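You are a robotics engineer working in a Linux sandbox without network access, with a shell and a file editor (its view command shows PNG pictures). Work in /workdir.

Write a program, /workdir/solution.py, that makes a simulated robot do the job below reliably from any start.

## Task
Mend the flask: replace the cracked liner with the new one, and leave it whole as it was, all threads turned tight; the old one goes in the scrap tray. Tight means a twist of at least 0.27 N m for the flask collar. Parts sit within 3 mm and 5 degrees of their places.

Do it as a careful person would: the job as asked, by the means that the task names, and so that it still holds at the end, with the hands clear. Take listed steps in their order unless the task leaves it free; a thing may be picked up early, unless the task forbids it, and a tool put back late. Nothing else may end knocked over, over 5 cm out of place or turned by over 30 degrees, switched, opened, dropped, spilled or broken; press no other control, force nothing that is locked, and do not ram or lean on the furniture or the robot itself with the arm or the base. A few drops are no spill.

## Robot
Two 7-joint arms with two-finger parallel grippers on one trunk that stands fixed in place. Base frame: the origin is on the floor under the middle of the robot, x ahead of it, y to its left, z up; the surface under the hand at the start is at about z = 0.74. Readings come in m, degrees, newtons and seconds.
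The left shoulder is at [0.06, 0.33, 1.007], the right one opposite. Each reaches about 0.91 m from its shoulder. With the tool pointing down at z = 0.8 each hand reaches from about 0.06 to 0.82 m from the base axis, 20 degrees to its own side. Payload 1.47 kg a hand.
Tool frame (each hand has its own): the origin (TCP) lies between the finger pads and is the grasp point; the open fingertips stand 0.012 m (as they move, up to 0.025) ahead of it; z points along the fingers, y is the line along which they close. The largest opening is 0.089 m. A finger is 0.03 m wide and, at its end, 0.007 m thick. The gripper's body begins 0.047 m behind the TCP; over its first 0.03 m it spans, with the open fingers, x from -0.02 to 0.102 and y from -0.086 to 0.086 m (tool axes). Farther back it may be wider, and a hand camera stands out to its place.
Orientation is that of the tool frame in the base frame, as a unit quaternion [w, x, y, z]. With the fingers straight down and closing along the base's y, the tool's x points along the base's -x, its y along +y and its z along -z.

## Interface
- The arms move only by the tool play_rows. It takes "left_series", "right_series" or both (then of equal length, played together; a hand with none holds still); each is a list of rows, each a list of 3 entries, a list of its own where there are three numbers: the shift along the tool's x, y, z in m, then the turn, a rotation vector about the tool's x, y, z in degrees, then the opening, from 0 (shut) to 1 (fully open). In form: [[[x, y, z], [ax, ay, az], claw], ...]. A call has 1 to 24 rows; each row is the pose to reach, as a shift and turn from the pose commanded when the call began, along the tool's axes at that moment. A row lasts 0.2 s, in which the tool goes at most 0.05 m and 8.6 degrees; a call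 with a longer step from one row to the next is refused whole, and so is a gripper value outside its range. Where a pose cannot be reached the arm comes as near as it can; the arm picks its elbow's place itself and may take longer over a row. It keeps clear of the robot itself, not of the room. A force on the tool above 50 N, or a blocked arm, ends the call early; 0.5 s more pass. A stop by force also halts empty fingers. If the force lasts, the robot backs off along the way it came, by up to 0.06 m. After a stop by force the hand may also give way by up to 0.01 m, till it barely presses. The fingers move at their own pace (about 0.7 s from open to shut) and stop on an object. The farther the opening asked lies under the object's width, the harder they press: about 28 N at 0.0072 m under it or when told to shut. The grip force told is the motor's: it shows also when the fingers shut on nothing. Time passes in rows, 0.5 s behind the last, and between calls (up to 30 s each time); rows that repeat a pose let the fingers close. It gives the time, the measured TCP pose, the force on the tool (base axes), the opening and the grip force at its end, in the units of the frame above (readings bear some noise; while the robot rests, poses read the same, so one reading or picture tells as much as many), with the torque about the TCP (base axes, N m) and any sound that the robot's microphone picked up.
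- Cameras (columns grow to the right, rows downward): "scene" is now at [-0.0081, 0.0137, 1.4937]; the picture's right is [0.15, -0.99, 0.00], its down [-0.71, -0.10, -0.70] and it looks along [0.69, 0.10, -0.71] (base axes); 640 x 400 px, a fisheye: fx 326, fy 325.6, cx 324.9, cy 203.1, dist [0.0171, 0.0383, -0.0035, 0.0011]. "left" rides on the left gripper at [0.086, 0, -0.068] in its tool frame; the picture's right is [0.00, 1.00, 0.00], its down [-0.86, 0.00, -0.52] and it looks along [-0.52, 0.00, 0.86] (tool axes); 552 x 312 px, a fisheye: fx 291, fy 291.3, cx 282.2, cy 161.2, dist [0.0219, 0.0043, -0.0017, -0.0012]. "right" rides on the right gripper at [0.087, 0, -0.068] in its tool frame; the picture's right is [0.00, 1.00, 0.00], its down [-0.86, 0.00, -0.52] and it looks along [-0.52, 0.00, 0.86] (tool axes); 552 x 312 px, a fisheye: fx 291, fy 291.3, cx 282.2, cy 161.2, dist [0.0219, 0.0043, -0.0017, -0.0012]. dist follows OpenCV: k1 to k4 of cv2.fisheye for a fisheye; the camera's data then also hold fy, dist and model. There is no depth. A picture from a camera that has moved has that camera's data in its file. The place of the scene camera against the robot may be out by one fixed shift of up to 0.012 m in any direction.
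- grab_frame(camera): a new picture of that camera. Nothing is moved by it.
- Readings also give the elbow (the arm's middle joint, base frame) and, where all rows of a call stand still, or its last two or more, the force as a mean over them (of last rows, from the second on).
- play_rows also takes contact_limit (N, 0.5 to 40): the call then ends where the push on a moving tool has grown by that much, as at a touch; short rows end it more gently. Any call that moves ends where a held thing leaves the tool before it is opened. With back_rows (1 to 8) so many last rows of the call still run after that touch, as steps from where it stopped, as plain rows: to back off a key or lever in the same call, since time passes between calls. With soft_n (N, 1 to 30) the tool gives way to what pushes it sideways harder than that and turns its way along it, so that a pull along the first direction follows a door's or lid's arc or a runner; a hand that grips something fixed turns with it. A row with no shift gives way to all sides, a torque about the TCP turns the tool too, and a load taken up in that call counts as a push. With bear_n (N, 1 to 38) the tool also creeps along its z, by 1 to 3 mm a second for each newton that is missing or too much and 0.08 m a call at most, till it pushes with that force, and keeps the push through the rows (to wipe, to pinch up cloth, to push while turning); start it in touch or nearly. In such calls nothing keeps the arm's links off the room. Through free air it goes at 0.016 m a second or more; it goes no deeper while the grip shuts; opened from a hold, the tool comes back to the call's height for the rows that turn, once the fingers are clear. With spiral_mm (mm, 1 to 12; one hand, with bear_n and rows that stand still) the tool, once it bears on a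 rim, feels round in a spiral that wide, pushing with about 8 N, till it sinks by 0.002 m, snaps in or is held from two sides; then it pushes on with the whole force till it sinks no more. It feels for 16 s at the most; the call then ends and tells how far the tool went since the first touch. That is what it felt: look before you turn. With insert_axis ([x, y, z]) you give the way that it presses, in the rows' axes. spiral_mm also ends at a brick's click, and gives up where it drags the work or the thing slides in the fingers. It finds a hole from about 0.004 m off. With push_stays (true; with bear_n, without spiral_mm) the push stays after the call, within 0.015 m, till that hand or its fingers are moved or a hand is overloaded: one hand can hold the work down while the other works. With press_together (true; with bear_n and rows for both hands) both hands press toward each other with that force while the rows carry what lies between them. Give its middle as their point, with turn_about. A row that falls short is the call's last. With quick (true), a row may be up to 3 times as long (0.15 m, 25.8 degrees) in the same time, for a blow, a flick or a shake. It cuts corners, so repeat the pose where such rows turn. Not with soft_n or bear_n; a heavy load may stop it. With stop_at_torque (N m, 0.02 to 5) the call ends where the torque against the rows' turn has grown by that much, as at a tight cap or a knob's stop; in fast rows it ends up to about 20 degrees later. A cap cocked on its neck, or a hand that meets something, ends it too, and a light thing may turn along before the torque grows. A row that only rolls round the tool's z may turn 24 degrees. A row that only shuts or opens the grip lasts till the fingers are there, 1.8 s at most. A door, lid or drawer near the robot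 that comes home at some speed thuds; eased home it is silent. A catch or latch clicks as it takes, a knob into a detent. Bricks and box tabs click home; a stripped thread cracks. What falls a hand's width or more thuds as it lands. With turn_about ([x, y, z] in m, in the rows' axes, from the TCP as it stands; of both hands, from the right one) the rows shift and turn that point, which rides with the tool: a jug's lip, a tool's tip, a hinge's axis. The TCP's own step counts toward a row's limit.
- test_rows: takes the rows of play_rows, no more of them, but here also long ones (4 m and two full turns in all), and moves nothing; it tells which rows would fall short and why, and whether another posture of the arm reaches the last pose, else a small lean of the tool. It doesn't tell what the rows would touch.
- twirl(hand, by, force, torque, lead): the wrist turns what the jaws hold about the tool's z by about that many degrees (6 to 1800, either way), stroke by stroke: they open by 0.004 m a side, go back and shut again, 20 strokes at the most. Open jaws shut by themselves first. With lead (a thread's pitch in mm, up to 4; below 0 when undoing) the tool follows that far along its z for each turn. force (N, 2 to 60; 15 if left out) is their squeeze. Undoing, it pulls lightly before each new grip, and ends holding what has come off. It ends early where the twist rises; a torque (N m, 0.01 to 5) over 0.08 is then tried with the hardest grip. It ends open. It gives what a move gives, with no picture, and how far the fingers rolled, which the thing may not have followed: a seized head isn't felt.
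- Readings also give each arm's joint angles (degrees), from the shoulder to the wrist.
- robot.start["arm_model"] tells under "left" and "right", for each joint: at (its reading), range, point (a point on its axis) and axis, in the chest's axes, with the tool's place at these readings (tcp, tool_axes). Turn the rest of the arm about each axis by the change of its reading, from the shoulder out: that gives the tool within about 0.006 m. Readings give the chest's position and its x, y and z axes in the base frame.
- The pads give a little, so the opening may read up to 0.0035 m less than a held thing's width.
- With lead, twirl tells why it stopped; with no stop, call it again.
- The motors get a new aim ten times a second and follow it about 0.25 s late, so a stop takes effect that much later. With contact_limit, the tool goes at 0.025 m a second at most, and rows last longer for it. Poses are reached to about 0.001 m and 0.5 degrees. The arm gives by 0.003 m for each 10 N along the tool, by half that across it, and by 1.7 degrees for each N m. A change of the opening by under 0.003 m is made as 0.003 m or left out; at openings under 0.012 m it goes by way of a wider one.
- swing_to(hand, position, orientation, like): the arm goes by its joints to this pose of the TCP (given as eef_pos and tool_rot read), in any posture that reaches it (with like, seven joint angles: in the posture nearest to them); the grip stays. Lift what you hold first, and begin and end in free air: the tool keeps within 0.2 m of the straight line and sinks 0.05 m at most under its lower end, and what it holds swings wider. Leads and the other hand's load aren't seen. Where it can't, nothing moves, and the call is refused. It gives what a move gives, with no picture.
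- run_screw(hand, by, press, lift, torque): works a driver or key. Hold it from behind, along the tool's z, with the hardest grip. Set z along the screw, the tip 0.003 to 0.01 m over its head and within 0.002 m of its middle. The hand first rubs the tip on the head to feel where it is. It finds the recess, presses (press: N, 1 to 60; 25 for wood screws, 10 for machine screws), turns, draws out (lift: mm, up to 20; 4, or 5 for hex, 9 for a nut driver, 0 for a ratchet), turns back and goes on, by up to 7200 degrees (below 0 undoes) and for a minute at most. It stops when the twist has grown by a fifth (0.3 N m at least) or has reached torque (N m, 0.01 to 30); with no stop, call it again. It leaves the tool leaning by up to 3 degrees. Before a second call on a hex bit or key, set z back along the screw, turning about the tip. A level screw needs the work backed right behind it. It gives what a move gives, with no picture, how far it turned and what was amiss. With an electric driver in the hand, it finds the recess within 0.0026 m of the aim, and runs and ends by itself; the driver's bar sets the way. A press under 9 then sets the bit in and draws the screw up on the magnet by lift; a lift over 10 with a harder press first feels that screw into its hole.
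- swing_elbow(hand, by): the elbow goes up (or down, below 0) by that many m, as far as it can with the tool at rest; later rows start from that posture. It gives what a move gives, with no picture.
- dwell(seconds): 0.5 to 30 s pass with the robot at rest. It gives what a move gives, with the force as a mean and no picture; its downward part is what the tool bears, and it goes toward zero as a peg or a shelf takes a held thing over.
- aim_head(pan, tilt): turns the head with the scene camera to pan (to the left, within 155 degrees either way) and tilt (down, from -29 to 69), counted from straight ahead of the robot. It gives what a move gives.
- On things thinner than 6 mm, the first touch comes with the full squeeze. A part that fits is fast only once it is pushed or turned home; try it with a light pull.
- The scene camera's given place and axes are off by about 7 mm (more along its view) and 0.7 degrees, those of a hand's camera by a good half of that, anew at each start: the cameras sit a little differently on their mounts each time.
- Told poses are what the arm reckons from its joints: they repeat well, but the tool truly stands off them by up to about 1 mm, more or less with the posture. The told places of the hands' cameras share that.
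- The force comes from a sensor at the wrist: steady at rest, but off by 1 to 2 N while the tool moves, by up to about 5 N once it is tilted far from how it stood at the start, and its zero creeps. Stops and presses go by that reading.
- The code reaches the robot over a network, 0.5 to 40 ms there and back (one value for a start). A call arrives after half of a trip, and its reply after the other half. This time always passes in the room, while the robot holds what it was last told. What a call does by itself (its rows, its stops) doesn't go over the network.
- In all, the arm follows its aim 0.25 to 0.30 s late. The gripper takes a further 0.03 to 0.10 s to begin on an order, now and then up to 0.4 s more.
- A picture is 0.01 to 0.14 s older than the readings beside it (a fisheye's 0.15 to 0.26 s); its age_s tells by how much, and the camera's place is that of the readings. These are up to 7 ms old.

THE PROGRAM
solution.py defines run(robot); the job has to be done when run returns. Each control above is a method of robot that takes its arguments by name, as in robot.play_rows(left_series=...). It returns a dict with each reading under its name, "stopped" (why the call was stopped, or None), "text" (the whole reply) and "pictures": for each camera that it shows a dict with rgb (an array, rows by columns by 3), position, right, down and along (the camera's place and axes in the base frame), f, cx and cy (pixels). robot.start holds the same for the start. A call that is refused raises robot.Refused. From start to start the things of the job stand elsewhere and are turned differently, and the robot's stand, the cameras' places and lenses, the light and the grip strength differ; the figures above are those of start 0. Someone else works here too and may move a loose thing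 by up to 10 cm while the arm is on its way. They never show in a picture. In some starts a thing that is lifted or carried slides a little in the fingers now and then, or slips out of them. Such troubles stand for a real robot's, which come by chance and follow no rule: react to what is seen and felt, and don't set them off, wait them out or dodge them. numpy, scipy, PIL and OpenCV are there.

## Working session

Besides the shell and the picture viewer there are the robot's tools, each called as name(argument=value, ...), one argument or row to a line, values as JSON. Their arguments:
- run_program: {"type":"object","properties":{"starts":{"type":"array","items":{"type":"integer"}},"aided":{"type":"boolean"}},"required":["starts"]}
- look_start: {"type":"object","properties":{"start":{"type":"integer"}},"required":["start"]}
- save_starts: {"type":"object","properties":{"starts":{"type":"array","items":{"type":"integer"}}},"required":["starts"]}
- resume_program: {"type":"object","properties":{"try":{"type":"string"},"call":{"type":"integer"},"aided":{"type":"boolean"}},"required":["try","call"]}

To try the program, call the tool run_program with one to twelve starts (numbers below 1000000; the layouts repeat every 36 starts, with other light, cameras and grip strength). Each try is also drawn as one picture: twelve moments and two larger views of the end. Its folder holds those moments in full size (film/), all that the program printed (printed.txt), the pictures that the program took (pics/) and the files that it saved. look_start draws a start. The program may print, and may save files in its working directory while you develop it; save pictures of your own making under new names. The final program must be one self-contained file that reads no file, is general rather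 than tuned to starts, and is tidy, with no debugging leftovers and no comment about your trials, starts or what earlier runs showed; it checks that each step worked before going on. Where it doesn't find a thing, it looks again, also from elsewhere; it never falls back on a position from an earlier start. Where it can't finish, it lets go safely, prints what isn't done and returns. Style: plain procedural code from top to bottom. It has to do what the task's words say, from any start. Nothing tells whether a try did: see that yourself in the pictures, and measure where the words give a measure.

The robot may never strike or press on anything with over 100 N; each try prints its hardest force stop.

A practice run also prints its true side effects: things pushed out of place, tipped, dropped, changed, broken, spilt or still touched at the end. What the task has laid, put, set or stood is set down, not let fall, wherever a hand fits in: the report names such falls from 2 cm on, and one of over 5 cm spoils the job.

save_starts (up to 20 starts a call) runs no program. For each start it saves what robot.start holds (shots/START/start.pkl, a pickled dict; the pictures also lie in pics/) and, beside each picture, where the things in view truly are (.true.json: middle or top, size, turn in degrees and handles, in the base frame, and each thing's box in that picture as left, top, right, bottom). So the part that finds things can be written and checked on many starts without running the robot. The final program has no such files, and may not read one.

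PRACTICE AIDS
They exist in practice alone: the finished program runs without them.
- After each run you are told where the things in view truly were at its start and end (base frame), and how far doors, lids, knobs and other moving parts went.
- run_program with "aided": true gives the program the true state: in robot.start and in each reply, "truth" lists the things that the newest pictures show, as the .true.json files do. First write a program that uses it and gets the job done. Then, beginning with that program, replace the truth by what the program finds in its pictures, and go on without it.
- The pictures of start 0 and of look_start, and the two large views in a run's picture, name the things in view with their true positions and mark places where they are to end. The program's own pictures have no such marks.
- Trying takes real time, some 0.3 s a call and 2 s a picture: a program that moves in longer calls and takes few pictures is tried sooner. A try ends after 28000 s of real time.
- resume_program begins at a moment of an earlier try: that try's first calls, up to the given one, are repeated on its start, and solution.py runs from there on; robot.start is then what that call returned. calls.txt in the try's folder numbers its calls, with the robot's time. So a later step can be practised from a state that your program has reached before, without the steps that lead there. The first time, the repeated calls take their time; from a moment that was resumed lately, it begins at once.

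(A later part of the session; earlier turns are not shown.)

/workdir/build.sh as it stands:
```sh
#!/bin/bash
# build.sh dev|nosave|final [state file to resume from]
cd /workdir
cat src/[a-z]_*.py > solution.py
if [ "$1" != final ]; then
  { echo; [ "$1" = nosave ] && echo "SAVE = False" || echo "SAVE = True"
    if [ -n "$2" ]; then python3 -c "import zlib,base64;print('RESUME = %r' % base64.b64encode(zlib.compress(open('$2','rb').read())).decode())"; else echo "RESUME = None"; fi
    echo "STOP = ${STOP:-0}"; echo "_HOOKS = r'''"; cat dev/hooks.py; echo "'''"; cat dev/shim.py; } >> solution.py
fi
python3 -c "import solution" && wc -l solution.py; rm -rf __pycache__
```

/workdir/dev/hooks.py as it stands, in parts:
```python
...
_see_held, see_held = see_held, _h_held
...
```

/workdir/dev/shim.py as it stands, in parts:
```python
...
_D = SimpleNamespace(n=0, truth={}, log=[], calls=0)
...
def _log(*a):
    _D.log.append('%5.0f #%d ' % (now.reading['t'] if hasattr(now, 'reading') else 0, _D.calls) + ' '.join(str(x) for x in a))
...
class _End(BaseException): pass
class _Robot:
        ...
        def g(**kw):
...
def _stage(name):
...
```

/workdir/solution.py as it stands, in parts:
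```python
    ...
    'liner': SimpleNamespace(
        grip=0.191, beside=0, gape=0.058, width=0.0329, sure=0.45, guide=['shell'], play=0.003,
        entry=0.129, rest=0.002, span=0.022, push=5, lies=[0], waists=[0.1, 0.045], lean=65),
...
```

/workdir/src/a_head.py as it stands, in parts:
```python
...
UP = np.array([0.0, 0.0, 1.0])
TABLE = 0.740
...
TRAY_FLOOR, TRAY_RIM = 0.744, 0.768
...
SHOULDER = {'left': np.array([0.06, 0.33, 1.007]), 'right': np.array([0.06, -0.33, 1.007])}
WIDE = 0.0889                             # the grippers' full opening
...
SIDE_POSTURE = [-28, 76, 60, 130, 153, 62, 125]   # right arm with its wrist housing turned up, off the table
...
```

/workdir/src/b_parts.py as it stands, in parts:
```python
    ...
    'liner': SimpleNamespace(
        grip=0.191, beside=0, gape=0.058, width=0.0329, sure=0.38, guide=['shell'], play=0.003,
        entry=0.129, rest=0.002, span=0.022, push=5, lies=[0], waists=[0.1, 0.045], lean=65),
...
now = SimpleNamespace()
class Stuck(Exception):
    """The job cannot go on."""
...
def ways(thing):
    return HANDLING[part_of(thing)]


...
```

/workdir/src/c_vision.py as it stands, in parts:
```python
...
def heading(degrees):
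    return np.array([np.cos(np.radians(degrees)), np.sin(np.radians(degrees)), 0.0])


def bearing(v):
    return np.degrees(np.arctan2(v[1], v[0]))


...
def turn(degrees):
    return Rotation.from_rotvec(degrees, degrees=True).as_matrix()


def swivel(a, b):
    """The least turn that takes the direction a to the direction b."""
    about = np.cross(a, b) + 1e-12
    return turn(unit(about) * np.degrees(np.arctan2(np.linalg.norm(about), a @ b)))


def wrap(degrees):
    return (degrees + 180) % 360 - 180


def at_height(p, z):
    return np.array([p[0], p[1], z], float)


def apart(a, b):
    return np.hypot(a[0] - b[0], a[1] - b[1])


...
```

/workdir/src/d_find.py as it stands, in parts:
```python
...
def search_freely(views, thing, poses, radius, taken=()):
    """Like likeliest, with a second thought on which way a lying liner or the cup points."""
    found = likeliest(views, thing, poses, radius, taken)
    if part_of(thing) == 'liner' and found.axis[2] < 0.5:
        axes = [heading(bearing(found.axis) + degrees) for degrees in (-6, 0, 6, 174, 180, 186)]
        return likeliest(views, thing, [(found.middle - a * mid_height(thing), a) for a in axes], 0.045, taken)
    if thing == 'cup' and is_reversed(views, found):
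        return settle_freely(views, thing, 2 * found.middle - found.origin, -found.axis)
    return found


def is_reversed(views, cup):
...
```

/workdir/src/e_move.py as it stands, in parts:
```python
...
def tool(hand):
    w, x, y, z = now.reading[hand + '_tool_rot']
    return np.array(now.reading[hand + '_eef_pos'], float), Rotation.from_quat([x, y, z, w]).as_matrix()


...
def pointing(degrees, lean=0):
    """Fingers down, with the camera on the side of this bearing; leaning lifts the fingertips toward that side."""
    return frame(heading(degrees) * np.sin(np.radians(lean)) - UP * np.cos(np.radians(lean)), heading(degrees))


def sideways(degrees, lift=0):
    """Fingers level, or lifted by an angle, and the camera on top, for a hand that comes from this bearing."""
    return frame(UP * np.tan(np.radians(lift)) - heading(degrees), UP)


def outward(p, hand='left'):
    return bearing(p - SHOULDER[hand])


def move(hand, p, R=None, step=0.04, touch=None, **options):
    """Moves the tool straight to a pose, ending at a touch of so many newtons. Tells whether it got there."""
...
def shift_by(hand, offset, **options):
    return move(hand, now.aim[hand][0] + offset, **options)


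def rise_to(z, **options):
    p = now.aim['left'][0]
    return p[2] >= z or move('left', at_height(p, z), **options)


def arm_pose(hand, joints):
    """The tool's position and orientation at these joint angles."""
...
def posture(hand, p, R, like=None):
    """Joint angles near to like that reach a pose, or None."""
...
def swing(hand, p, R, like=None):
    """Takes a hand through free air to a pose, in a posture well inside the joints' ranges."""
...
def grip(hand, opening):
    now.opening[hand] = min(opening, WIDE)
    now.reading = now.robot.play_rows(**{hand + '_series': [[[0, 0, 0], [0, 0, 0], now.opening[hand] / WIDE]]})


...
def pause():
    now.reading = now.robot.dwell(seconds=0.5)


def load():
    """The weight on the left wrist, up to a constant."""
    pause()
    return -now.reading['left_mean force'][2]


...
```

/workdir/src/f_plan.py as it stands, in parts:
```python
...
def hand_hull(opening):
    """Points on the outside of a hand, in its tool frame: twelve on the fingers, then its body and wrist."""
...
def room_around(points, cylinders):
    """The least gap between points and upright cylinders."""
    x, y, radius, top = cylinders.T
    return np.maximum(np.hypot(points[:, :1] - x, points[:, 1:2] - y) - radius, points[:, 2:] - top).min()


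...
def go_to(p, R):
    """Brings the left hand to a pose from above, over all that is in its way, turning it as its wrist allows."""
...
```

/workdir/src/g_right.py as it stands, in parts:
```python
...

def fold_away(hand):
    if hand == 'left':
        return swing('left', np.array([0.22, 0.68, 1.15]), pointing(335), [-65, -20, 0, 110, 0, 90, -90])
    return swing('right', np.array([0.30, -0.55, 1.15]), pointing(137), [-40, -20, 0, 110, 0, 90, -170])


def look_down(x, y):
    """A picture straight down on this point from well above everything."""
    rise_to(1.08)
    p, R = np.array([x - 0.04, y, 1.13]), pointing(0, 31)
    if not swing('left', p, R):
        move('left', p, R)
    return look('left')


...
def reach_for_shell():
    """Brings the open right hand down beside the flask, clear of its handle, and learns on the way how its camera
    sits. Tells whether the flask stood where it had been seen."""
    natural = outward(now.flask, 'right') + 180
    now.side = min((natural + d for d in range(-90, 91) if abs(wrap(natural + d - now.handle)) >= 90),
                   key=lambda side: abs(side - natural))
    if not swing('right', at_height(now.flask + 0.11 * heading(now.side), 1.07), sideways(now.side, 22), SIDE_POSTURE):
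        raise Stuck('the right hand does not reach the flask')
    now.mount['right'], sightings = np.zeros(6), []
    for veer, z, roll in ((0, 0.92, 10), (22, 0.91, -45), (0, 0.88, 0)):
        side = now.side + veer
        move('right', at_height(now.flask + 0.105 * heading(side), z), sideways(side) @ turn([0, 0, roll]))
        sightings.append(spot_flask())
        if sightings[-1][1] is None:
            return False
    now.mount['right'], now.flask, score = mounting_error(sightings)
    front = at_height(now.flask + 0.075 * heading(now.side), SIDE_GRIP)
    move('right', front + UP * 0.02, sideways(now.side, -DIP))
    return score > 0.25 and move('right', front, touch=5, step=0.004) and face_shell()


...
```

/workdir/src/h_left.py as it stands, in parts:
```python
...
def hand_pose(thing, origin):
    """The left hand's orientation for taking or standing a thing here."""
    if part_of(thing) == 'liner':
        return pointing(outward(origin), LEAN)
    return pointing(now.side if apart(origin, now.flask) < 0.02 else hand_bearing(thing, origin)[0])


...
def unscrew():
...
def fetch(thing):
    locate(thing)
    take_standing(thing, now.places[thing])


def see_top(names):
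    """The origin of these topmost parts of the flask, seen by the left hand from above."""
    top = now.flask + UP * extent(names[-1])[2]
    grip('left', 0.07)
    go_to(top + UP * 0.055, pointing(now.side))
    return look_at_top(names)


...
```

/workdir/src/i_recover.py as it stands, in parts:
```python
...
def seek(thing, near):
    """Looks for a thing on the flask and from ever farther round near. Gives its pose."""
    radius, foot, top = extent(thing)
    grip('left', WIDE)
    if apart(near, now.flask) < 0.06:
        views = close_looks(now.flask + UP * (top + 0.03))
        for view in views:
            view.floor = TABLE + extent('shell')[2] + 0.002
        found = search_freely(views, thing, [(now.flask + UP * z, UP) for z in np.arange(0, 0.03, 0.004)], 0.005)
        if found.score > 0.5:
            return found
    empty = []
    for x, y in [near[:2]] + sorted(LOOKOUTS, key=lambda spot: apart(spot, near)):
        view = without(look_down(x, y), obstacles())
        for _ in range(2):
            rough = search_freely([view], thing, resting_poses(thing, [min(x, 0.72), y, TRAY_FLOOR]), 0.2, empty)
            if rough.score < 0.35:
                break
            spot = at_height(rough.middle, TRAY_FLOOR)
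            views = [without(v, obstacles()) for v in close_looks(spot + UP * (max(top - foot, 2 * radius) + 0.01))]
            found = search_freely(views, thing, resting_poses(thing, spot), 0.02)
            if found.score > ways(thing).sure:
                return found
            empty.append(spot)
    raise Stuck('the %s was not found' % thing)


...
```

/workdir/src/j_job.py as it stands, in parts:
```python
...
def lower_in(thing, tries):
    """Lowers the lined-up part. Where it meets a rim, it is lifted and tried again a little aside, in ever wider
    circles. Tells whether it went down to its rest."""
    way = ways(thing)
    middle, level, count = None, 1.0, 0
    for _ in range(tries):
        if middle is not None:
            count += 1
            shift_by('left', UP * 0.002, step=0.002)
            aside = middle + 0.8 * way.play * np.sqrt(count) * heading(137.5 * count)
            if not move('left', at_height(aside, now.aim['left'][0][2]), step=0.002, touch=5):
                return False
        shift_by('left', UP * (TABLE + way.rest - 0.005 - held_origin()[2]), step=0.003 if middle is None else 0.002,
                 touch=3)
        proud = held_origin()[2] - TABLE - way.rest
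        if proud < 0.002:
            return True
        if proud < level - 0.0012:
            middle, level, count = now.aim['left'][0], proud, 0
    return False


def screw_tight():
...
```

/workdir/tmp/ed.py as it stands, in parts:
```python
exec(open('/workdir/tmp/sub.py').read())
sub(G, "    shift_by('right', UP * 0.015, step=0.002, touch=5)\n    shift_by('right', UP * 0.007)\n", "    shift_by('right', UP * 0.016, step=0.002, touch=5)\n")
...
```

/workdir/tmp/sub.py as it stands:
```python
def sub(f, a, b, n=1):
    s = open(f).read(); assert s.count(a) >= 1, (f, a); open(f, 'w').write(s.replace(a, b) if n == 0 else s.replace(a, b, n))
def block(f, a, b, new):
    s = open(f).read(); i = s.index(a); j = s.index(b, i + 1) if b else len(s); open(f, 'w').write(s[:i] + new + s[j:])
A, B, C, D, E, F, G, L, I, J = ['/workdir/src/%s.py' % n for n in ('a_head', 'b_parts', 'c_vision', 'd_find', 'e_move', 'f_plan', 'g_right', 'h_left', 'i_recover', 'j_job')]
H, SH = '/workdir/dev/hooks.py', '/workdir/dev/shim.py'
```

```bash
cd /workdir && cat > tmp/e.py <<'E'
exec(open('tmp/sub.py').read())
sub(B, "width=0.0329, sure=0.38", "width=0.0329, sure=0.45")
sub(J, "            shift_by('left', UP * 0.002, step=0.002)\n", "            shift_by('left', UP * 0.004, step=0.004)\n")
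sub(I, """            if rough.score < 0.35:
                break
            spot = at_height(rough.middle, TRAY_FLOOR)
""", """            if rough.score < 0.35:
                break
            spot = at_height(rough.middle, TRAY_FLOOR)
            empty.append(spot)
            if apart(spot, SHOULDER['left']) > 0.9:
                continue
""")
sub(I, """                return found
            empty.append(spot)
""", """                return found
""")
sub(I, "            if found.score > ways(thing).sure:\n", "            if found.score > ways(thing).sure and found.weight > 0:\n")
block(G, "def fold_away", "def look_down", '''def fold_away(hand):
    """Swings an arm aside. The right one turns its wrist over only there, far from the things on the table."""
    if hand == 'left':
        return swing('left', np.array([0.22, 0.68, 1.15]), pointing(335), [-65, -20, 0, 110, 0, 90, -90])
    if abs(now.reading['right_joint angles'][4] - SIDE_POSTURE[4]) > 70:
        swing('right', np.array([0.30, -0.55, 1.15]), pointing(137), [-40, -20, 0, 110, 0, 90, -170])
    return swing('right', np.array([0.62, -0.43, 1.12]), sideways(170, 22), [-100] + SIDE_POSTURE[1:])


''')
E
python3 tmp/e.py; cat > tmp/q2.py <<'E'
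exec(open('dev/off.py').read()); exec(open('src/e_move.py').read()); exec(open('src/f_plan.py').read())
s=pickle.load(open('runs/049_start16/state_219.pkl','rb')); now.robot=SimpleNamespace(start=s['start'])
H=hand_hull(WIDE); H=H[H[:,2]>-0.19]
def clear(j0,j1,fl):
    out=[]
    for t in np.linspace(0,1,41):
        p,R=arm_pose('right',j0+t*(j1-j0)); out.append((room_around(p+H@R.T,np.array([[*fl[:2],0.045,0.962]])),p[2],(p+H@R.T)[:,2].min()))
    return np.array(out).min(0).round(3)
for like in (-100,-28,20):
  jf=posture('right',np.array([0.62,-0.43,1.12]),sideways(170,22),[like]+SIDE_POSTURE[1:]); print(jf if jf is None else jf.round())
jf=posture('right',np.array([0.62,-0.43,1.12]),sideways(170,22),[-100]+SIDE_POSTURE[1:])
for fl in ([.412,.112],[.49,.03],[.49,-.06],[.55,.02],[.53,.15],[.61,.2],[.69,.21],[.69,.1]):
    fl=np.array([*fl,TABLE]); side=outward(fl,'right')+180
    j=posture('right',at_height(fl+0.11*heading(side),1.07),sideways(side,22),SIDE_POSTURE)
    print(fl[:2],j is not None and (j.round(),clear(j,jf,fl)))
E
python3 tmp/q2.py; ls runs/050_start67/state*; grep -n "== put_on" runs/050_start67/log.txt
```

```text
[-101.   72.   96.  141.  162.   58.  119.]
[-100.   76.   96.  141.  161.   57.  115.]
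[-100.   79.   96.  140.  161.   56.  113.]
[0.412 0.112] (array([-60.,  81.,  91., 163., 151.,  59., 115.]), array([0.074, 1.07 , 0.959]))
[0.49 0.03] (array([-72.,  81.,  91., 164., 151.,  59., 115.]), array([0.074, 1.07 , 0.959]))
[ 0.49 -0.06] (array([-94.,  91.,  88., 173., 149.,  50., 109.]), array([0.064, 1.06 , 0.955]))
[0.55 0.02] (array([-68.,  78.,  90., 157., 152.,  61., 117.]), array([0.078, 1.07 , 0.959]))
[0.53 0.15] (array([-44.,  73.,  88., 143., 154.,  63., 121.]), array([0.088, 1.07 , 0.959]))
[0.61 0.2 ] (array([-30.,  69.,  83., 124., 155.,  60., 127.]), array([0.089, 1.07 , 0.959]))
[0.69 0.21] (array([-22.,  68.,  78., 109., 155.,  57., 131.]), array([0.089, 1.07 , 0.959]))
[0.69 0.1 ] (array([-40.,  69.,  83., 125., 155.,  61., 127.]), array([0.089, 1.07 , 0.959]))
runs/050_start67/state_0.pkl
runs/050_start67/state_121.pkl
runs/050_start67/state_145.pkl
runs/050_start67/state_185.pkl
runs/050_start67/state_19.pkl
runs/050_start67/state_213.pkl
runs/050_start67/state_256.pkl
runs/050_start67/state_292.pkl
runs/050_start67/state_334.pkl
runs/050_start67/state_369.pkl
runs/050_start67/state_404.pkl
runs/050_start67/state_424.pkl
runs/050_start67/state_44.pkl
runs/050_start67/state_68.pkl
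runs/050_start67/state_77.pkl
runs/050_start67/state_99.pkl
71:  404 #213 == put_on new liner
81:  472 #256 == put_on seal
91:  517 #292 == put_on collar
105:  660 #334 == put_on stopper
115:  704 #369 == put_on cup
```

```bash
cd /workdir && cat > tmp/e.py <<'E'
exec(open('tmp/sub.py').read())
sub(G, "[-100] + SIDE_POSTURE[1:])", "SIDE_POSTURE)")
block(G, "    natural = outward(now.flask, 'right') + 180", "    now.mount['right'], sightings = np.zeros(6), []", '''    sides = outward(now.flask, 'right') + 180 + np.array(sorted(range(-60, 91, 3), key=abs))
    for now.side in sides[np.abs(wrap(sides - now.handle)) >= 90]:
        if swing('right', at_height(now.flask + 0.11 * heading(now.side), 1.07), sideways(now.side, 22), SIDE_POSTURE):
            break
    else:
        raise Stuck('the right hand does not reach the flask')
''')
E
python3 tmp/e.py; cat >> dev/hooks.py <<'E'
def _exp(_):
    grip('left', 0.073); go_to(now.flask + UP * 0.24, pointing(now.side)); go_to(now.flask + UP * 0.202, pointing(now.side)); grip('left', 0)
    def rep(tag):
        pause(); now.robot.grab_frame(camera='scene'); t = _D.truth
        _log('EXP', tag, 'tq', now.reading['left_wrist_torque'][2], 'rtq', now.reading['right_wrist_torque'][2], 'hand %.1f' % bearing(tool('left')[1][:, 0]), 'collar', t.get('flask collar', {}).get('yaw'), t.get('flask collar', {}).get('foot_top_z'), 'shell', t.get('flask shell', {}).get('yaw'))
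    rep(0); a = 0
    for k in range(14):
        d = 1 if k < 4 else 6
        move('left', now.aim['left'][0], now.aim['left'][1] @ turn([0, 0, d])); a += d; rep(a)
        if abs(now.reading['left_wrist_torque'][2]) > 0.95: break
    for k in range(14):
        d = -1.5 if k < 4 else -15
        move('left', now.aim['left'][0], now.aim['left'][1] @ turn([0, 0, d])); a += d; rep(a)
    raise _End()
put_on = _exp
_stage('put_on')
E
./build.sh dev runs/050_start67/state_334.pkl; cp tmp/hooks_base.py dev/hooks.py
```

```text
1728 solution.py
```

resume_program(
  try="050_start67",
  call=334,
  aided=true,
)

```text
start 67: the program ran to its end; ended at 718 s after 90 calls; force stops 0; side effects: wj shell is still touched; wj collar is still touched; picture: runs/051_start67/film.png
truly, at the start (base frame, m): flask shell middle [0.672, 0.172, 0.808], turned -41.0 degrees; new liner middle [0.743, 0.391, 0.838], turned -97.0 degrees; flask cup middle [0.688, 0.158, 0.939], turned -41.0 degrees; flask collar middle [0.688, 0.158, 0.898], turned -41.0 degrees; scrap tray top [0.705, -0.069, 0.744], turned -86.0 degrees; soap bar middle [0.49, -0.21, 0.751], turned -97.0 degrees
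truly, at the end (base frame, m): flask shell middle [0.419, 0.095, 0.808], turned -42.0 degrees; new liner middle [0.435, 0.079, 0.837], turned -140.0 degrees; stopper middle [0.38, 0.264, 0.759], turned 48.0 degrees; flask cup middle [0.484, 0.264, 0.763], turned -18.0 degrees; flask collar middle [0.435, 0.08, 0.9], turned 155.0 degrees; cracked liner middle [0.487, 0.527, 0.829], turned 17.0 degrees; scrap tray top [0.705, -0.069, 0.744], turned -86.0 degrees; soap bar middle [0.49, -0.21, 0.751], turned -97.0 degrees; scrap tray middle [0.705, -0.069, 0.755], turned -86.0 degrees; flask board middle [0.679, 0.439, 0.754], turned -97.0 degrees
```

```bash
cd /workdir; cut -c1-200 runs/051*/log.txt
```

```text
  666 #340 EXP 0 tq -0.07 rtq -0.07 hand -132.4 collar 14.0 [0.862, 0.935] shell -42.0
  668 #343 EXP 1 tq 0.28 rtq -0.36 hand -132.9 collar 14.0 [0.862, 0.935] shell -43.0
  670 #346 EXP 2 tq 0.49 rtq -0.54 hand -133.6 collar 13.0 [0.863, 0.935] shell -43.0
  671 #349 EXP 3 tq 0.5 rtq -0.53 hand -134.4 collar 12.0 [0.862, 0.935] shell -43.0
  673 #352 EXP 4 tq 0.49 rtq -0.52 hand -135.2 collar 11.0 [0.862, 0.935] shell -43.0
  675 #355 EXP 10 tq 0.6 rtq -0.65 hand -141.2 collar 6.0 [0.862, 0.934] shell -43.0
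  677 #358 EXP 16 tq 0.43 rtq -0.49 hand -147.5 collar 7.0 [0.862, 0.935] shell -43.0
  679 #361 EXP 22 tq 0.29 rtq -0.37 hand -154.0 collar 7.0 [0.862, 0.934] shell -43.0
  680 #364 EXP 28 tq 0.64 rtq -0.71 hand -159.1 collar 6.0 [0.862, 0.935] shell -43.0
  682 #367 EXP 34 tq 0.77 rtq -0.85 hand -164.7 collar 6.0 [0.862, 0.935] shell -43.0
  684 #370 EXP 40 tq 0.56 rtq -0.62 hand -170.9 collar 6.0 [0.862, 0.935] shell -43.0
  686 #373 EXP 46 tq 0.4 rtq -0.46 hand -177.7 collar 7.0 [0.862, 0.935] shell -43.0
  688 #376 EXP 52 tq 0.3 rtq -0.35 hand 176.1 collar 7.0 [0.862, 0.934] shell -43.0
  689 #379 EXP 58 tq 0.74 rtq -0.76 hand 170.8 collar 6.0 [0.862, 0.935] shell -43.0
  691 #382 EXP 64 tq 0.7 rtq -0.74 hand 164.9 collar 6.0 [0.862, 0.935] shell -43.0
  693 #385 EXP 62.5 tq 0.42 rtq -0.51 hand 165.6 collar 7.0 [0.862, 0.935] shell -43.0
  695 #388 EXP 61.0 tq -0.14 rtq -0.04 hand 166.4 collar 8.0 [0.862, 0.935] shell -42.0
  697 #391 EXP 59.5 tq -0.3 rtq 0.16 hand 167.4 collar 8.0 [0.862, 0.935] shell -42.0
  698 #394 EXP 58.0 tq -0.26 rtq 0.18 hand 169.3 collar 8.0 [0.862, 0.934] shell -42.0
  700 #397 EXP 43.0 tq -0.39 rtq 0.32 hand -175.9 collar 19.0 [0.863, 0.934] shell -42.0
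  702 #400 EXP 28.0 tq 0.05 rtq -0.02 hand -160.2 collar 35.0 [0.863, 0.935] shell -42.0
  704 #403 EXP 13.0 tq 0.04 rtq -0.05 hand -145.3 collar 50.0 [0.863, 0.935] shell -42.0
  706 #406 EXP -2.0 tq -0.06 rtq -0.02 hand -130.3 collar 65.0 [0.863, 0.935] shell -42.0
  708 #409 EXP -17.0 tq -0.07 rtq -0.03 hand -115.3 collar 80.0 [0.863, 0.935] shell -42.0
  710 #412 EXP -32.0 tq -0.04 rtq 0.0 hand -100.4 collar 95.0 [0.863, 0.935] shell -42.0
  712 #415 EXP -47.0 tq -0.05 rtq -0.03 hand -85.2 collar 110.0 [0.863, 0.936] shell -42.0
  714 #418 EXP -62.0 tq -0.06 rtq -0.05 hand -70.5 collar 124.0 [0.863, 0.936] shell -42.0
  716 #421 EXP -77.0 tq -0.06 rtq -0.04 hand -55.3 collar 140.0 [0.864, 0.936] shell -42.0
  718 #424 EXP -92.0 tq 0.02 rtq -0.13 hand -40.2 collar 155.0 [0.864, 0.936] shell -42.0
```

```bash
cd /workdir && cat >> dev/hooks.py <<'E'
def rep(tag):
    pause(); now.robot.grab_frame(camera='scene'); t = _D.truth; g = lambda n, k: t.get(n, {}).get(k)
    _log('EXP', tag, 'tq', now.reading['left_wrist_torque'][2], 'z', tool('left')[0][2], 'collar', g('flask collar', 'yaw'), g('flask collar', 'foot_top_z'), 'shell', g('flask shell', 'yaw'), 'liner', g('cracked liner', 'yaw'), g('cracked liner', 'foot_top_z'), 'seal', g('neck seal', 'yaw'), g('neck seal', 'foot_top_z'))
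def _exp(_):
    o = see_top(['collar']); go_to(o + UP * 0.202, pointing(now.side)); grip('left', 0)
    rep(0); a = 0
    for k in range(10):
        d = -1.5 if k < 3 else -5
        move('left', now.aim['left'][0], now.aim['left'][1] @ turn([0, 0, d])); a += d; rep(a)
    unscrew(); rep('off'); shift_by('left', UP * 0.004, step=0.002); rep('lifted'); shift_by('left', -UP * 0.008, step=0.002, touch=3); rep('down')
    grip('left', 0.073); screw_tight(); rep('again'); rise_to(1.03)
    _take_off('collar'); rep('no collar'); _take_off('seal'); rep('no seal'); _put_on('collar'); rep('without seal')
    raise _End()
_take_off, _put_on = take_off, put_on
take_off = _exp
_stage('take_off')
E
./build.sh dev runs/050_start67/state_121.pkl; cp tmp/hooks_base.py dev/hooks.py; grep -n "== take_off" runs/050_start67/log.txt
```

```text
1728 solution.py
30:  121 #77 == take_off cup
37:  152 #99 == take_off stopper
44:  182 #121 == take_off collar
53:  306 #145 == take_off seal
64:  363 #185 == take_off old liner
```

resume_program(
  try="050_start67",
  call=121,
  aided=true,
)

```text
start 67: the program ran to its end; ended at 971 s after 377 calls; force stops 0; side effects: wj shell is still touched; picture: runs/052_start67/film.png
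truly, at the start (base frame, m): flask shell middle [0.672, 0.172, 0.808], turned -41.0 degrees; new liner middle [0.743, 0.391, 0.838], turned -97.0 degrees; flask cup middle [0.688, 0.158, 0.939], turned -41.0 degrees; flask collar middle [0.688, 0.158, 0.898], turned -41.0 degrees; scrap tray top [0.705, -0.069, 0.744], turned -86.0 degrees; soap bar middle [0.49, -0.21, 0.751], turned -97.0 degrees
truly, at the end (base frame, m): flask shell middle [0.42, 0.092, 0.808], turned -43.0 degrees; new liner middle [0.743, 0.391, 0.838], turned -97.0 degrees; neck seal middle [0.571, 0.214, 0.746], turned -22.0 degrees; stopper middle [0.38, 0.264, 0.759], turned 48.0 degrees; flask cup middle [0.484, 0.264, 0.763], turned -18.0 degrees; flask collar middle [0.436, 0.078, 0.898], turned 81.0 degrees; cracked liner middle [0.437, 0.077, 0.837], turned -45.0 degrees; scrap tray top [0.705, -0.069, 0.744], turned -86.0 degrees; soap bar middle [0.49, -0.21, 0.751], turned -97.0 degrees; scrap tray middle [0.705, -0.069, 0.755], turned -86.0 degrees; flask board middle [0.679, 0.439, 0.754], turned -97.0 degrees
```

```bash
cd /workdir; grep -E "EXP|twirl|Trace|Error|lower_in" runs/052*/log.txt | cut -c1-220
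```

```text
  192 #131 EXP 0 tq -0.04 z 0.9428 collar -42.0 [0.862, 0.935] shell -42.0 liner -42.0 [0.748, 0.926] seal None None
  194 #134 EXP -1.5 tq -0.35 z 0.9428 collar -42.0 [0.862, 0.934] shell -42.0 liner -42.0 [0.748, 0.926] seal None None
  196 #137 EXP -3.0 tq -0.43 z 0.9427 collar -40.0 [0.862, 0.934] shell -41.0 liner -41.0 [0.748, 0.926] seal None None
  197 #140 EXP -4.5 tq -0.48 z 0.9427 collar -39.0 [0.862, 0.934] shell -41.0 liner -41.0 [0.748, 0.926] seal None None
  199 #143 EXP -9.5 tq -0.37 z 0.9427 collar -34.0 [0.863, 0.934] shell -41.0 liner -41.0 [0.748, 0.926] seal None None
  201 #146 EXP -14.5 tq -0.36 z 0.9428 collar -29.0 [0.863, 0.934] shell -41.0 liner -41.0 [0.748, 0.926] seal None None
  203 #149 EXP -19.5 tq -0.21 z 0.9428 collar -23.0 [0.863, 0.934] shell -42.0 liner -42.0 [0.748, 0.926] seal None None
  205 #152 EXP -24.5 tq -0.15 z 0.9429 collar -18.0 [0.863, 0.934] shell -42.0 liner -42.0 [0.748, 0.926] seal None None
  206 #155 EXP -29.5 tq -0.05 z 0.9429 collar -13.0 [0.863, 0.934] shell -42.0 liner -42.0 [0.748, 0.926] seal None None
  208 #158 EXP -34.5 tq -0.05 z 0.943 collar -8.0 [0.863, 0.935] shell -42.0 liner -42.0 [0.748, 0.926] seal None None
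  210 #161 EXP -39.5 tq -0.05 z 0.9431 collar -3.0 [0.863, 0.935] shell -42.0 liner -42.0 [0.748, 0.926] seal None None
  210 #162    twirl ['unscrew', 'run', 'run'] ['fingers rolled: -930.0', 'strokes: 6'] L [0.4359, 0.0798, 0.9521] w 0.0728 R [0.4343, 0.0782, 0.8205]
  277 #163    twirl ['unscrew', 'run', 'run'] ['fingers rolled: -180.0', 'strokes: 2', 'stopped: it has come off its thread and is still held'] L [0.4364, 0.0802, 0.9593] w 0.0488 R [0.4343, 0.0784, 0.8205]
  296 #165 EXP off tq 0.0 z 0.9591 collar 27.0 [0.876, 0.95] shell -42.0 liner -42.0 [0.748, 0.926] seal None None
  298 #168 EXP lifted tq 0.0 z 0.9631 collar 27.0 [0.88, 0.954] shell -42.0 liner -42.0 [0.748, 0.926] seal None None
  300 #171 EXP down tq 0.01 z 0.9557 collar 27.0 [0.873, 0.946] shell -42.0 liner -42.0 [0.748, 0.926] seal None None
  302 #174    twirl ['screw_tight', 'run', 'run'] ['fingers rolled: 1072.0', 'strokes: 8', 'stopped: the twist at the wrist rose to the torque asked for'] L [0.4366, 0.0799, 0.9455] w 0.0728 R [0.4344, 0.0783, 0.8205]
  384 #179 EXP again tq 0.0 z 0.9456 collar 31.0 [0.863, 0.934] shell -43.0 liner -43.0 [0.748, 0.926] seal None None
  398 #191    twirl ['unscrew', 'take', 'take_standing'] ['fingers rolled: -791.0', 'strokes: 6'] L [0.4357, 0.0804, 0.9491] w 0.0704 R [0.4345, 0.0785, 0.8205]
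  460 #192    twirl ['unscrew', 'take', 'take_standing'] ['fingers rolled: -360.0', 'strokes: 3', 'stopped: it has come off its thread and is still held'] L [0.4346, 0.0812, 0.9573] w 0.0472 R [0.4345, 0.0784, 0.8205]
  510 #206 EXP no collar tq -0.01 z 0.88 collar 131.0 [0.74, 0.812] shell -43.0 liner -42.0 [0.748, 0.926] seal -42.0 [0.897, 0.91]
  568 #248 EXP no seal tq -0.01 z 0.829 collar 131.0 [0.74, 0.812] shell -42.0 liner -42.0 [0.748, 0.926] seal -22.0 [0.74, 0.752]
  606 #279    touch ['shift_by', 'lower_in'] [0.4363, 0.0804, 0.9582]
  610 #279    lower_in False 1 [ 0.2 -0.8 15.8]
  617 #284    touch ['shift_by', 'lower_in'] [0.4369, 0.0814, 0.9585]
  623 #287    touch ['shift_by', 'lower_in'] [0.4361, 0.0818, 0.9583]
  626 #290    touch ['shift_by', 'lower_in'] [0.4365, 0.0804, 0.958]
  629 #293    touch ['shift_by', 'lower_in'] [0.4368, 0.0818, 0.9582]
  632 #296    touch ['shift_by', 'lower_in'] [0.4351, 0.0811, 0.9582]
  635 #299    touch ['shift_by', 'lower_in'] [0.4381, 0.0805, 0.9582]
  638 #302    touch ['shift_by', 'lower_in'] [0.4356, 0.083, 0.9587]
  642 #305    touch ['shift_by', 'lower_in'] [0.4355, 0.0801, 0.958]
  645 #308    touch ['shift_by', 'lower_in'] [0.4379, 0.0817, 0.9581]
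  648 #311    touch ['shift_by', 'lower_in'] [0.4346, 0.0822, 0.9588]
  651 #314    touch ['shift_by', 'lower_in'] [0.4366, 0.0792, 0.9582]
  654 #317    touch ['shift_by', 'lower_in'] [0.4368, 0.0836, 0.9584]
  658 #320    touch ['shift_by', 'lower_in'] [0.4349, 0.0802, 0.9585]
  661 #323    touch ['shift_by', 'lower_in'] [0.4389, 0.0809, 0.9582]
  664 #326    touch ['shift_by', 'lower_in'] [0.4353, 0.0836, 0.9587]
  668 #329    touch ['shift_by', 'lower_in'] [0.436, 0.0792, 0.9578]
  671 #332    touch ['shift_by', 'lower_in'] [0.4386, 0.0832, 0.958]
  674 #335    touch ['shift_by', 'lower_in'] [0.4342, 0.0812, 0.9589]
  678 #338    touch ['shift_by', 'lower_in'] [0.4387, 0.0795, 0.9586]
  681 #341    touch ['shift_by', 'lower_in'] [0.4366, 0.0842, 0.9587]
  684 #344    touch ['shift_by', 'lower_in'] [0.4352, 0.0791, 0.9592]
  688 #347    touch ['shift_by', 'lower_in'] [0.4397, 0.0816, 0.9586]
  691 #350    touch ['shift_by', 'lower_in'] [0.4346, 0.0831, 0.9587]
  694 #353    touch ['shift_by', 'lower_in'] [0.4378, 0.0786, 0.9591]
  698 #356    touch ['shift_by', 'lower_in'] [0.4382, 0.084, 0.9584]
  700 #356    lower_in False 25 [ 2.   2.7 16. ]
  706 #361    touch ['shift_by', 'lower_in'] [0.4371, 0.0812, 0.9576]
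  712 #364    touch ['shift_by', 'lower_in'] [0.4361, 0.0819, 0.9582]
  715 #367    touch ['shift_by', 'lower_in'] [0.4369, 0.0806, 0.9577]
  718 #370    touch ['shift_by', 'lower_in'] [0.4375, 0.0819, 0.9579]
  722 #373    touch ['shift_by', 'lower_in'] [0.4355, 0.0812, 0.9582]
  725 #376    touch ['shift_by', 'lower_in'] [0.4382, 0.0808, 0.9579]
  728 #379    touch ['shift_by', 'lower_in'] [0.4366, 0.0825, 0.9583]
  731 #382    touch ['shift_by', 'lower_in'] [0.4364, 0.0798, 0.9583]
  734 #385    touch ['shift_by', 'lower_in'] [0.4383, 0.0816, 0.9577]
  737 #388    touch ['shift_by', 'lower_in'] [0.4348, 0.0819, 0.9589]
  740 #391    touch ['shift_by', 'lower_in'] [0.4378, 0.0798, 0.9576]
  744 #394    touch ['shift_by', 'lower_in'] [0.4375, 0.0831, 0.958]
  747 #397    touch ['shift_by', 'lower_in'] [0.4347, 0.0806, 0.9588]
  750 #400    touch ['shift_by', 'lower_in'] [0.4389, 0.0812, 0.9578]
  754 #403    touch ['shift_by', 'lower_in'] [0.4356, 0.0833, 0.9585]
  757 #406    touch ['shift_by', 'lower_in'] [0.4361, 0.0789, 0.9571]
  760 #409    touch ['shift_by', 'lower_in'] [0.4388, 0.0828, 0.9581]
  764 #412    touch ['shift_by', 'lower_in'] [0.4343, 0.0816, 0.9584]
  767 #415    touch ['shift_by', 'lower_in'] [0.4383, 0.0796, 0.9581]
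  770 #418    touch ['shift_by', 'lower_in'] [0.4368, 0.0839, 0.9583]
  774 #421    touch ['shift_by', 'lower_in'] [0.4346, 0.0794, 0.9587]
  777 #424    touch ['shift_by', 'lower_in'] [0.44, 0.0818, 0.9581]
  781 #427    touch ['shift_by', 'lower_in'] [0.4347, 0.0832, 0.9584]
  784 #430    touch ['shift_by', 'lower_in'] [0.4365, 0.0789, 0.957]
  787 #433    touch ['shift_by', 'lower_in'] [0.4386, 0.0845, 0.9579]
  789 #433    lower_in False 25 [ 2.7  3.1 15.5]
  843 #475    touch ['shift_by', 'lower_in'] [0.4373, 0.0783, 0.9557]
  848 #475    lower_in False 1 [ 0.3 -1.8 13.6]
  854 #480    touch ['shift_by', 'lower_in'] [0.4374, 0.0781, 0.9556]
  861 #483    touch ['shift_by', 'lower_in'] [0.4363, 0.0783, 0.9518]
  862 #483    lower_in True 25 [-0.3 -1.9  9.7]
  864 #486    twirl ['screw_tight', 'insert', 'put_on'] ['fingers rolled: 950.0', 'strokes: 6'] L [0.4365, 0.078, 0.9444] w 0.0728 R [0.4342, 0.0761, 0.8204]
  929 #487    twirl ['screw_tight', 'insert', 'put_on'] ['fingers rolled: 109.0', 'strokes: 3', 'stopped: the twist at the wrist rose to the torque asked for'] L [0.4363, 0.0776, 0.9438] w 0.0724 R [0.4342, 0.0762, 0.820
  971 #498 EXP without seal tq -0.01 z 0.9859 collar 81.0 [0.863, 0.934] shell -43.0 liner -45.0 [0.748, 0.926] seal -22.0 [0.74, 0.752]
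```

```bash
cd /workdir; cat >> dev/hooks.py <<'E'
def _exp(_):
    thing = 'collar'; way = ways(thing)
    target = see_top(way.guide); fetch(thing)
    held, R = now.held['left'], hand_pose(thing, now.flask)
    go_to(target + UP * (way.entry + 0.025) - R @ held.origin, R); see_held()
    R = swivel(R @ held.axis, UP) @ R
    p = target + UP * 0.021 - R @ held.origin
    move('left', p, R, step=0.004); pause()
    for yaw in (0, 15):
        Q = turn(UP * yaw) @ R
        for i, j in [(0, 0)] + [(i, j) for i in (-2, -1, 0, 1, 2) for j in (-2, -1, 0, 1, 2)]:
            move('left', p + [0.001 * i, 0.001 * j, 0], Q, step=0.004); pause()
            f0, t0, q0 = np.array(now.reading['left_mean force']), np.array(now.reading['left_wrist_torque']), tool('left')[0]
            shift_by('left', -UP * 0.0075, step=0.002); pause()
            f, t = np.array(now.reading['left_mean force']) - f0, np.array(now.reading['left_wrist_torque']) - t0
            _log('EXP', yaw, i, j, np.round((q0 - p) * 1000, 1), np.round((tool('left')[0] - p) * 1000, 1), np.round(f, 1), np.round(t, 2))
            shift_by('left', UP * 0.0075, step=0.004)
        see_held()
    _log(now.reading['text'])
    raise _End()
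put_on = _exp
_stage('put_on')
E
./build.sh dev runs/050_start67/state_292.pkl; cp tmp/hooks_base.py dev/hooks.py
```

```text
1734 solution.py
```

resume_program(
  try="050_start67",
  call=292,
  aided=true,
)

```text
start 67: the program ran to its end; ended at 819 s after 293 calls; force stops 0; side effects: wj shell is still touched; wj collar is still touched; picture: runs/053_start67/film.png
truly, at the start (base frame, m): flask shell middle [0.672, 0.172, 0.808], turned -41.0 degrees; new liner middle [0.743, 0.391, 0.838], turned -97.0 degrees; flask cup middle [0.688, 0.158, 0.939], turned -41.0 degrees; flask collar middle [0.688, 0.158, 0.898], turned -41.0 degrees; scrap tray top [0.705, -0.069, 0.744], turned -86.0 degrees; soap bar middle [0.49, -0.21, 0.751], turned -97.0 degrees
truly, at the end (base frame, m): flask shell middle [0.419, 0.093, 0.808], turned -42.0 degrees; new liner middle [0.437, 0.078, 0.837], turned -130.0 degrees; stopper middle [0.38, 0.264, 0.759], turned 48.0 degrees; flask cup middle [0.484, 0.264, 0.763], turned -18.0 degrees; flask collar middle [0.436, 0.082, 0.919], turned 21.0 degrees; cracked liner middle [0.487, 0.527, 0.829], turned 17.0 degrees; scrap tray top [0.705, -0.069, 0.744], turned -86.0 degrees; soap bar middle [0.49, -0.21, 0.751], turned -97.0 degrees; scrap tray middle [0.705, -0.069, 0.755], turned -86.0 degrees; flask board middle [0.679, 0.439, 0.754], turned -97.0 degrees
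```

```bash
cd /workdir; grep -vE "^(right|chest|head|truth)" runs/053*/log.txt | sed -e "s/  */ /g" | cut -c1-150
```

```text
 520 #296 search v36 liner 1 0.005 [0.435 0.0804 0.74 ] score 0.84 err [-1. 1.4 0. ] tilt 0 look_at_top
 525 #302 search v37 collar 1 0.13 [0.4262 0.3678 0.618 ] score 0.81 err [-0.8 0.8 -0. ] tilt 0 see_standing
 528 #305 search v38 collar 1 0.01 [0.4261 0.3673 0.618 ] score 0.73 err [-0.9 0.3 -0. ] tilt 0 see_standing
 535 #309 took collar 0.0484 [ -4. -4. -2. 149. 0. 35. -90.] [-0.5, -0.4, 0.5]
 546 #319 held v39 collar moved [1.3 1. 0. ] tilt 0.0 err [-1.8 -0.4 0.1] tilt 0
 556 #325 EXP 0 0 0 [0.4 0.4 0.4] [ 0.3 -0.7 -4.9] [-0.9 0.3 4. ] [-0.05 0.1 0. ]
 560 #330 EXP 0 -2 -2 [-1.5 -2.7 0.7] [-1.4 -2.1 -6.6] [-0.1 0.1 0.8] [-0.02 -0.06 0.01]
 566 #335 EXP 0 -2 -1 [-2. -1.3 0.5] [-1.9 -1.4 -7.1] [ 0.2 0.3 -0.2] [-0.02 0.05 -0.01]
 571 #340 EXP 0 -2 0 [-1.9 -0.3 0.3] [-1.7 -0.5 -6.8] [-0.2 0.1 -0.2] [ 0. -0.03 0.01]
 576 #345 EXP 0 -2 1 [-2. 1.1 1. ] [-1.6 0. -4.9] [ 0.4 -0. 4. ] [-0.1 -0.03 -0.02]
 581 #350 EXP 0 -2 2 [-2.3 1.3 0.9] [-1.3 1.5 -5. ] [-0.3 -0. 4. ] [-0.04 -0.01 0.02]
 586 #355 EXP 0 -1 -2 [-0.9 -1.7 -0. ] [-1. -2. -7.2] [ 0.3 -0. 0.2] [0.03 0.07 0. ]
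 591 #360 EXP 0 -1 -1 [-1.1 -1.1 0.3] [-1. -1.2 -7. ] [ 0.4 -0.3 -0.1] [0. 0.1 0.01]
 596 #365 EXP 0 -1 0 [-1.3 -0.2 0.4] [-1.1 -0.3 -6.7] [0.1 0.1 0.4] [-0.06 -0.05 -0.01]
 602 #370 EXP 0 -1 1 [-1.2 0.5 0.4] [-0.5 0.2 -4.9] [-0.1 0.3 4.3] [ 0.02 -0.05 0.01]
 607 #375 EXP 0 -1 2 [-1.7 1.9 0.1] [-1.1 1.4 -5. ] [-1. 0.7 3.8] [-0.02 -0.01 0. ]
 612 #380 EXP 0 0 -2 [-0.2 -1.7 0.3] [-0. -1.9 -6.8] [-0.1 -0.2 -0.3] [0.06 0. 0.01]
 617 #385 EXP 0 0 -1 [-0.2 -1. 0.7] [ 0.2 -1.2 -7.2] [-0.6 -0.2 0.5] [ 0.05 -0.11 0. ]
 622 #390 EXP 0 0 0 [ 0.2 -0.3 0.6] [-0.3 -0.3 -6.9] [-0.1 -0. -0. ] [0.01 0. 0.01]
 627 #395 EXP 0 0 1 [-0.4 0.6 0.4] [-0.1 0.6 -6.9] [ 0. -0.1 0.9] [0.01 0.01 0.01]
 632 #400 EXP 0 0 2 [-0.4 1.6 0.6] [ 0.1 1.5 -4.9] [0. 0.2 4. ] [-0.03 -0.03 0.02]
 637 #405 EXP 0 1 -2 [ 0.7 -2.1 0.2] [ 0.5 -2. -7. ] [-0.5 -0.2 0.9] [ 0.03 -0.03 0.01]
 642 #410 EXP 0 1 -1 [ 0.3 -1.7 -0. ] [ 0.5 -1.1 -7.1] [0. 0.2 0.3] [ 0.01 -0.01 0. ]
 648 #415 EXP 0 1 0 [ 0.6 -0.3 0.5] [ 1.1 -0.5 -7. ] [-0.4 -0.1 0.6] [-0.03 -0.06 0. ]
 652 #420 EXP 0 1 1 [0.6 0.8 0.6] [ 0.6 0.4 -5. ] [-1.2 0.2 4. ] [-0.01 0. 0.01]
 658 #425 EXP 0 1 2 [-0. 1.3 -0. ] [ 1. 1.1 -5. ] [-0.6 0.2 4. ] [-0.01 0.07 0. ]
 663 #430 EXP 0 2 -2 [ 0.8 -1.8 0.2] [ 1.4 -2.4 -6.5] [-0.3 -0.1 0.9] [0.07 0.02 0.01]
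 668 #435 EXP 0 2 -1 [ 0.9 -1.3 0.2] [ 1.4 -1.8 -4.8] [ 0.6 -0.2 3.8] [-0.01 0.16 0.01]
 673 #440 EXP 0 2 0 [0.6 0. 0.5] [ 1.4 -0.7 -5.8] [-0.6 0.2 3.9] [0.03 0.03 0. ]
 678 #445 EXP 0 2 1 [0.8 0.7 0.2] [ 1.2 0.5 -5.6] [ 0.3 -0.5 2.7] [-0.02 0.09 0.01]
 683 #450 EXP 0 2 2 [ 1.4 1.9 -0.1] [ 1. 1.3 -5.4] [-0. -0.1 3.7] [-0.12 -0.05 0. ]
 685 #453 held v40 collar moved [ 1. 0.2 -0. ] tilt 0.0 err [-1.1 0.6 0.2] tilt 3
 690 #457 EXP 15 0 0 [-0.7 0.2 0.9] [-0.4 -0.6 -5.6] [-1.2 0.4 4.2] [ 0.13 -0.01 0.04]
 695 #462 EXP 15 -2 -2 [-2.6 -2.1 -0. ] [-2. -2.7 -5. ] [0.4 0.2 4.4] [ 0.14 -0.06 0.01]
 700 #467 EXP 15 -2 -1 [-3. -1.3 0.6] [-2.2 -1.5 -5.1] [-0.7 0.9 4.2] [ 0.01 -0.08 0.01]
 705 #472 EXP 15 -2 0 [-2.8 -0.6 0.1] [-2. -1.2 -5.3] [-0.4 -0.3 3.8] [-0.06 -0.03 0. ]
 710 #477 EXP 15 -2 1 [-2.9 0.8 0.8] [-2.7 -0.1 -5. ] [-0. -0.3 3.8] [-0.06 -0.04 -0.01]
 715 #482 EXP 15 -2 2 [-2.5 1.8 0.4] [-2.5 0.8 -5. ] [-0.6 -0.1 4.1] [ 0.02 -0.13 0. ]
 720 #487 EXP 15 -1 -2 [-1.5 -2.1 0.2] [-1.3 -2.4 -7. ] [-0.3 -0. -0.2] [-0.03 -0.04 0. ]
 726 #492 EXP 15 -1 -1 [-1.6 -1.1 0.4] [-1.7 -1.4 -5.3] [0.4 0.5 4.2] [-0.04 0.03 0.01]
 730 #497 EXP 15 -1 0 [-2.2 -0.3 0.2] [-1.9 -0.5 -5.1] [-0.1 0.4 4. ] [-0.13 -0.01 0. ]
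 736 #502 EXP 15 -1 1 [-1.9 1.1 0.7] [-1.7 0.3 -5.1] [0.3 0.2 4. ] [-0.07 -0.06 0.02]
 741 #507 EXP 15 -1 2 [-2.5 1.6 0.2] [-1.2 1.1 -5.4] [-0.3 0. 4.2] [-0.06 -0.03 0. ]
 746 #512 EXP 15 0 -2 [-1.1 -1.9 0.1] [-0.8 -2. -6.9] [-0.2 -0.2 0.5] [ 0.01 -0.06 0.01]
 751 #517 EXP 15 0 -1 [-1.3 -0.9 0.2] [-0.9 -1. -7.3] [0.1 0.2 0.2] [-0.04 -0.04 0. ]
 756 #522 EXP 15 0 0 [-1.4 -0.4 0.5] [-0.9 -0.8 -5.3] [ 0.2 -0.9 3.4] [-0.03 -0.08 0. ]
 761 #527 EXP 15 0 1 [-1.7 0.7 0.3] [-0.9 0.7 -5.3] [-1. -0.4 4.2] [-0.05 -0.08 -0.02]
 766 #532 EXP 15 0 2 [-1.3 2.1 0.1] [-0.7 1.4 -5.3] [-0.1 -0.3 4.2] [-0.03 -0.03 -0.01]
 772 #537 EXP 15 1 -2 [-0.6 -1.2 0.2] [-0.5 -2.3 -7.2] [-0.2 -0.2 -0.1] [0.01 0.02 0.01]
 776 #542 EXP 15 1 -1 [-0.6 -1.3 0.3] [-0.5 -1.2 -6.7] [-0.1 -0. -0.3] [ 0. -0.03 0.01]
 782 #547 EXP 15 1 0 [-0.1 0.2 0.7] [ 0.3 0. -5.4] [-0.2 0.1 3.5] [-0.1 -0.02 -0.01]
 787 #552 EXP 15 1 1 [-0.6 0.5 0.2] [-0.1 0.8 -5.5] [ 0.2 -0.1 3.7] [-0.07 -0.06 0. ]
 792 #557 EXP 15 1 2 [0.2 1.7 0.1] [ 0.1 1.7 -5.3] [-0.7 0.3 3.9] [-0.12 -0.37 0.03]
 797 #562 EXP 15 2 -2 [ 0.4 -1.3 -0.2] [ 0.6 -1.4 -6.8] [ 0.2 -0.2 0.1] [0.01 0.05 0.01]
 802 #567 EXP 15 2 -1 [ 0.5 -0.5 -0. ] [ 0.7 -0.8 -6.9] [-0.1 0.3 -0.4] [-0.1 -0.03 -0.01]
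 807 #572 EXP 15 2 0 [0.3 0.4 0.7] [ 0.5 -0.3 -7.4] [-0. -0. 0.7] [-0.01 0.04 0. ]
 812 #577 EXP 15 2 1 [ 0.1 1.2 -0.1] [ 0.5 1.1 -5.5] [-0.1 0.6 3.4] [-0.06 -0.06 0.03]
 817 #582 EXP 15 2 2 [0.8 2.2 0.1] [ 0.7 1.6 -5.5] [ 0.1 -0.3 3.5] [-0.05 -0.06 0. ]
 819 #585 held v41 collar moved [-1.3 -0.3 -0. ] tilt 0.0 err [-0.7 0.3 -0.3] tilt 1
 819 #585 t: 819.2
left_eef_pos: [0.4368, 0.0829, 0.9637]
left_tool_rot: [-0.002, -0.519, 0.855, 0.0]
left_force: [0.2, -0.7, 0.3]
left_mean force: [0.17, -0.42, 0.16]
left_wrist_torque: [0.11, 0.02, 0.0]
left_gripper_width: 0.048
left_gripper_force: 27.5
left_joint angles: [17.6, -3.3, 15.3, 121.1, 1.2, 62.2, -85.2]
left_elbow: [0.088, 0.3071, 1.3019]
```

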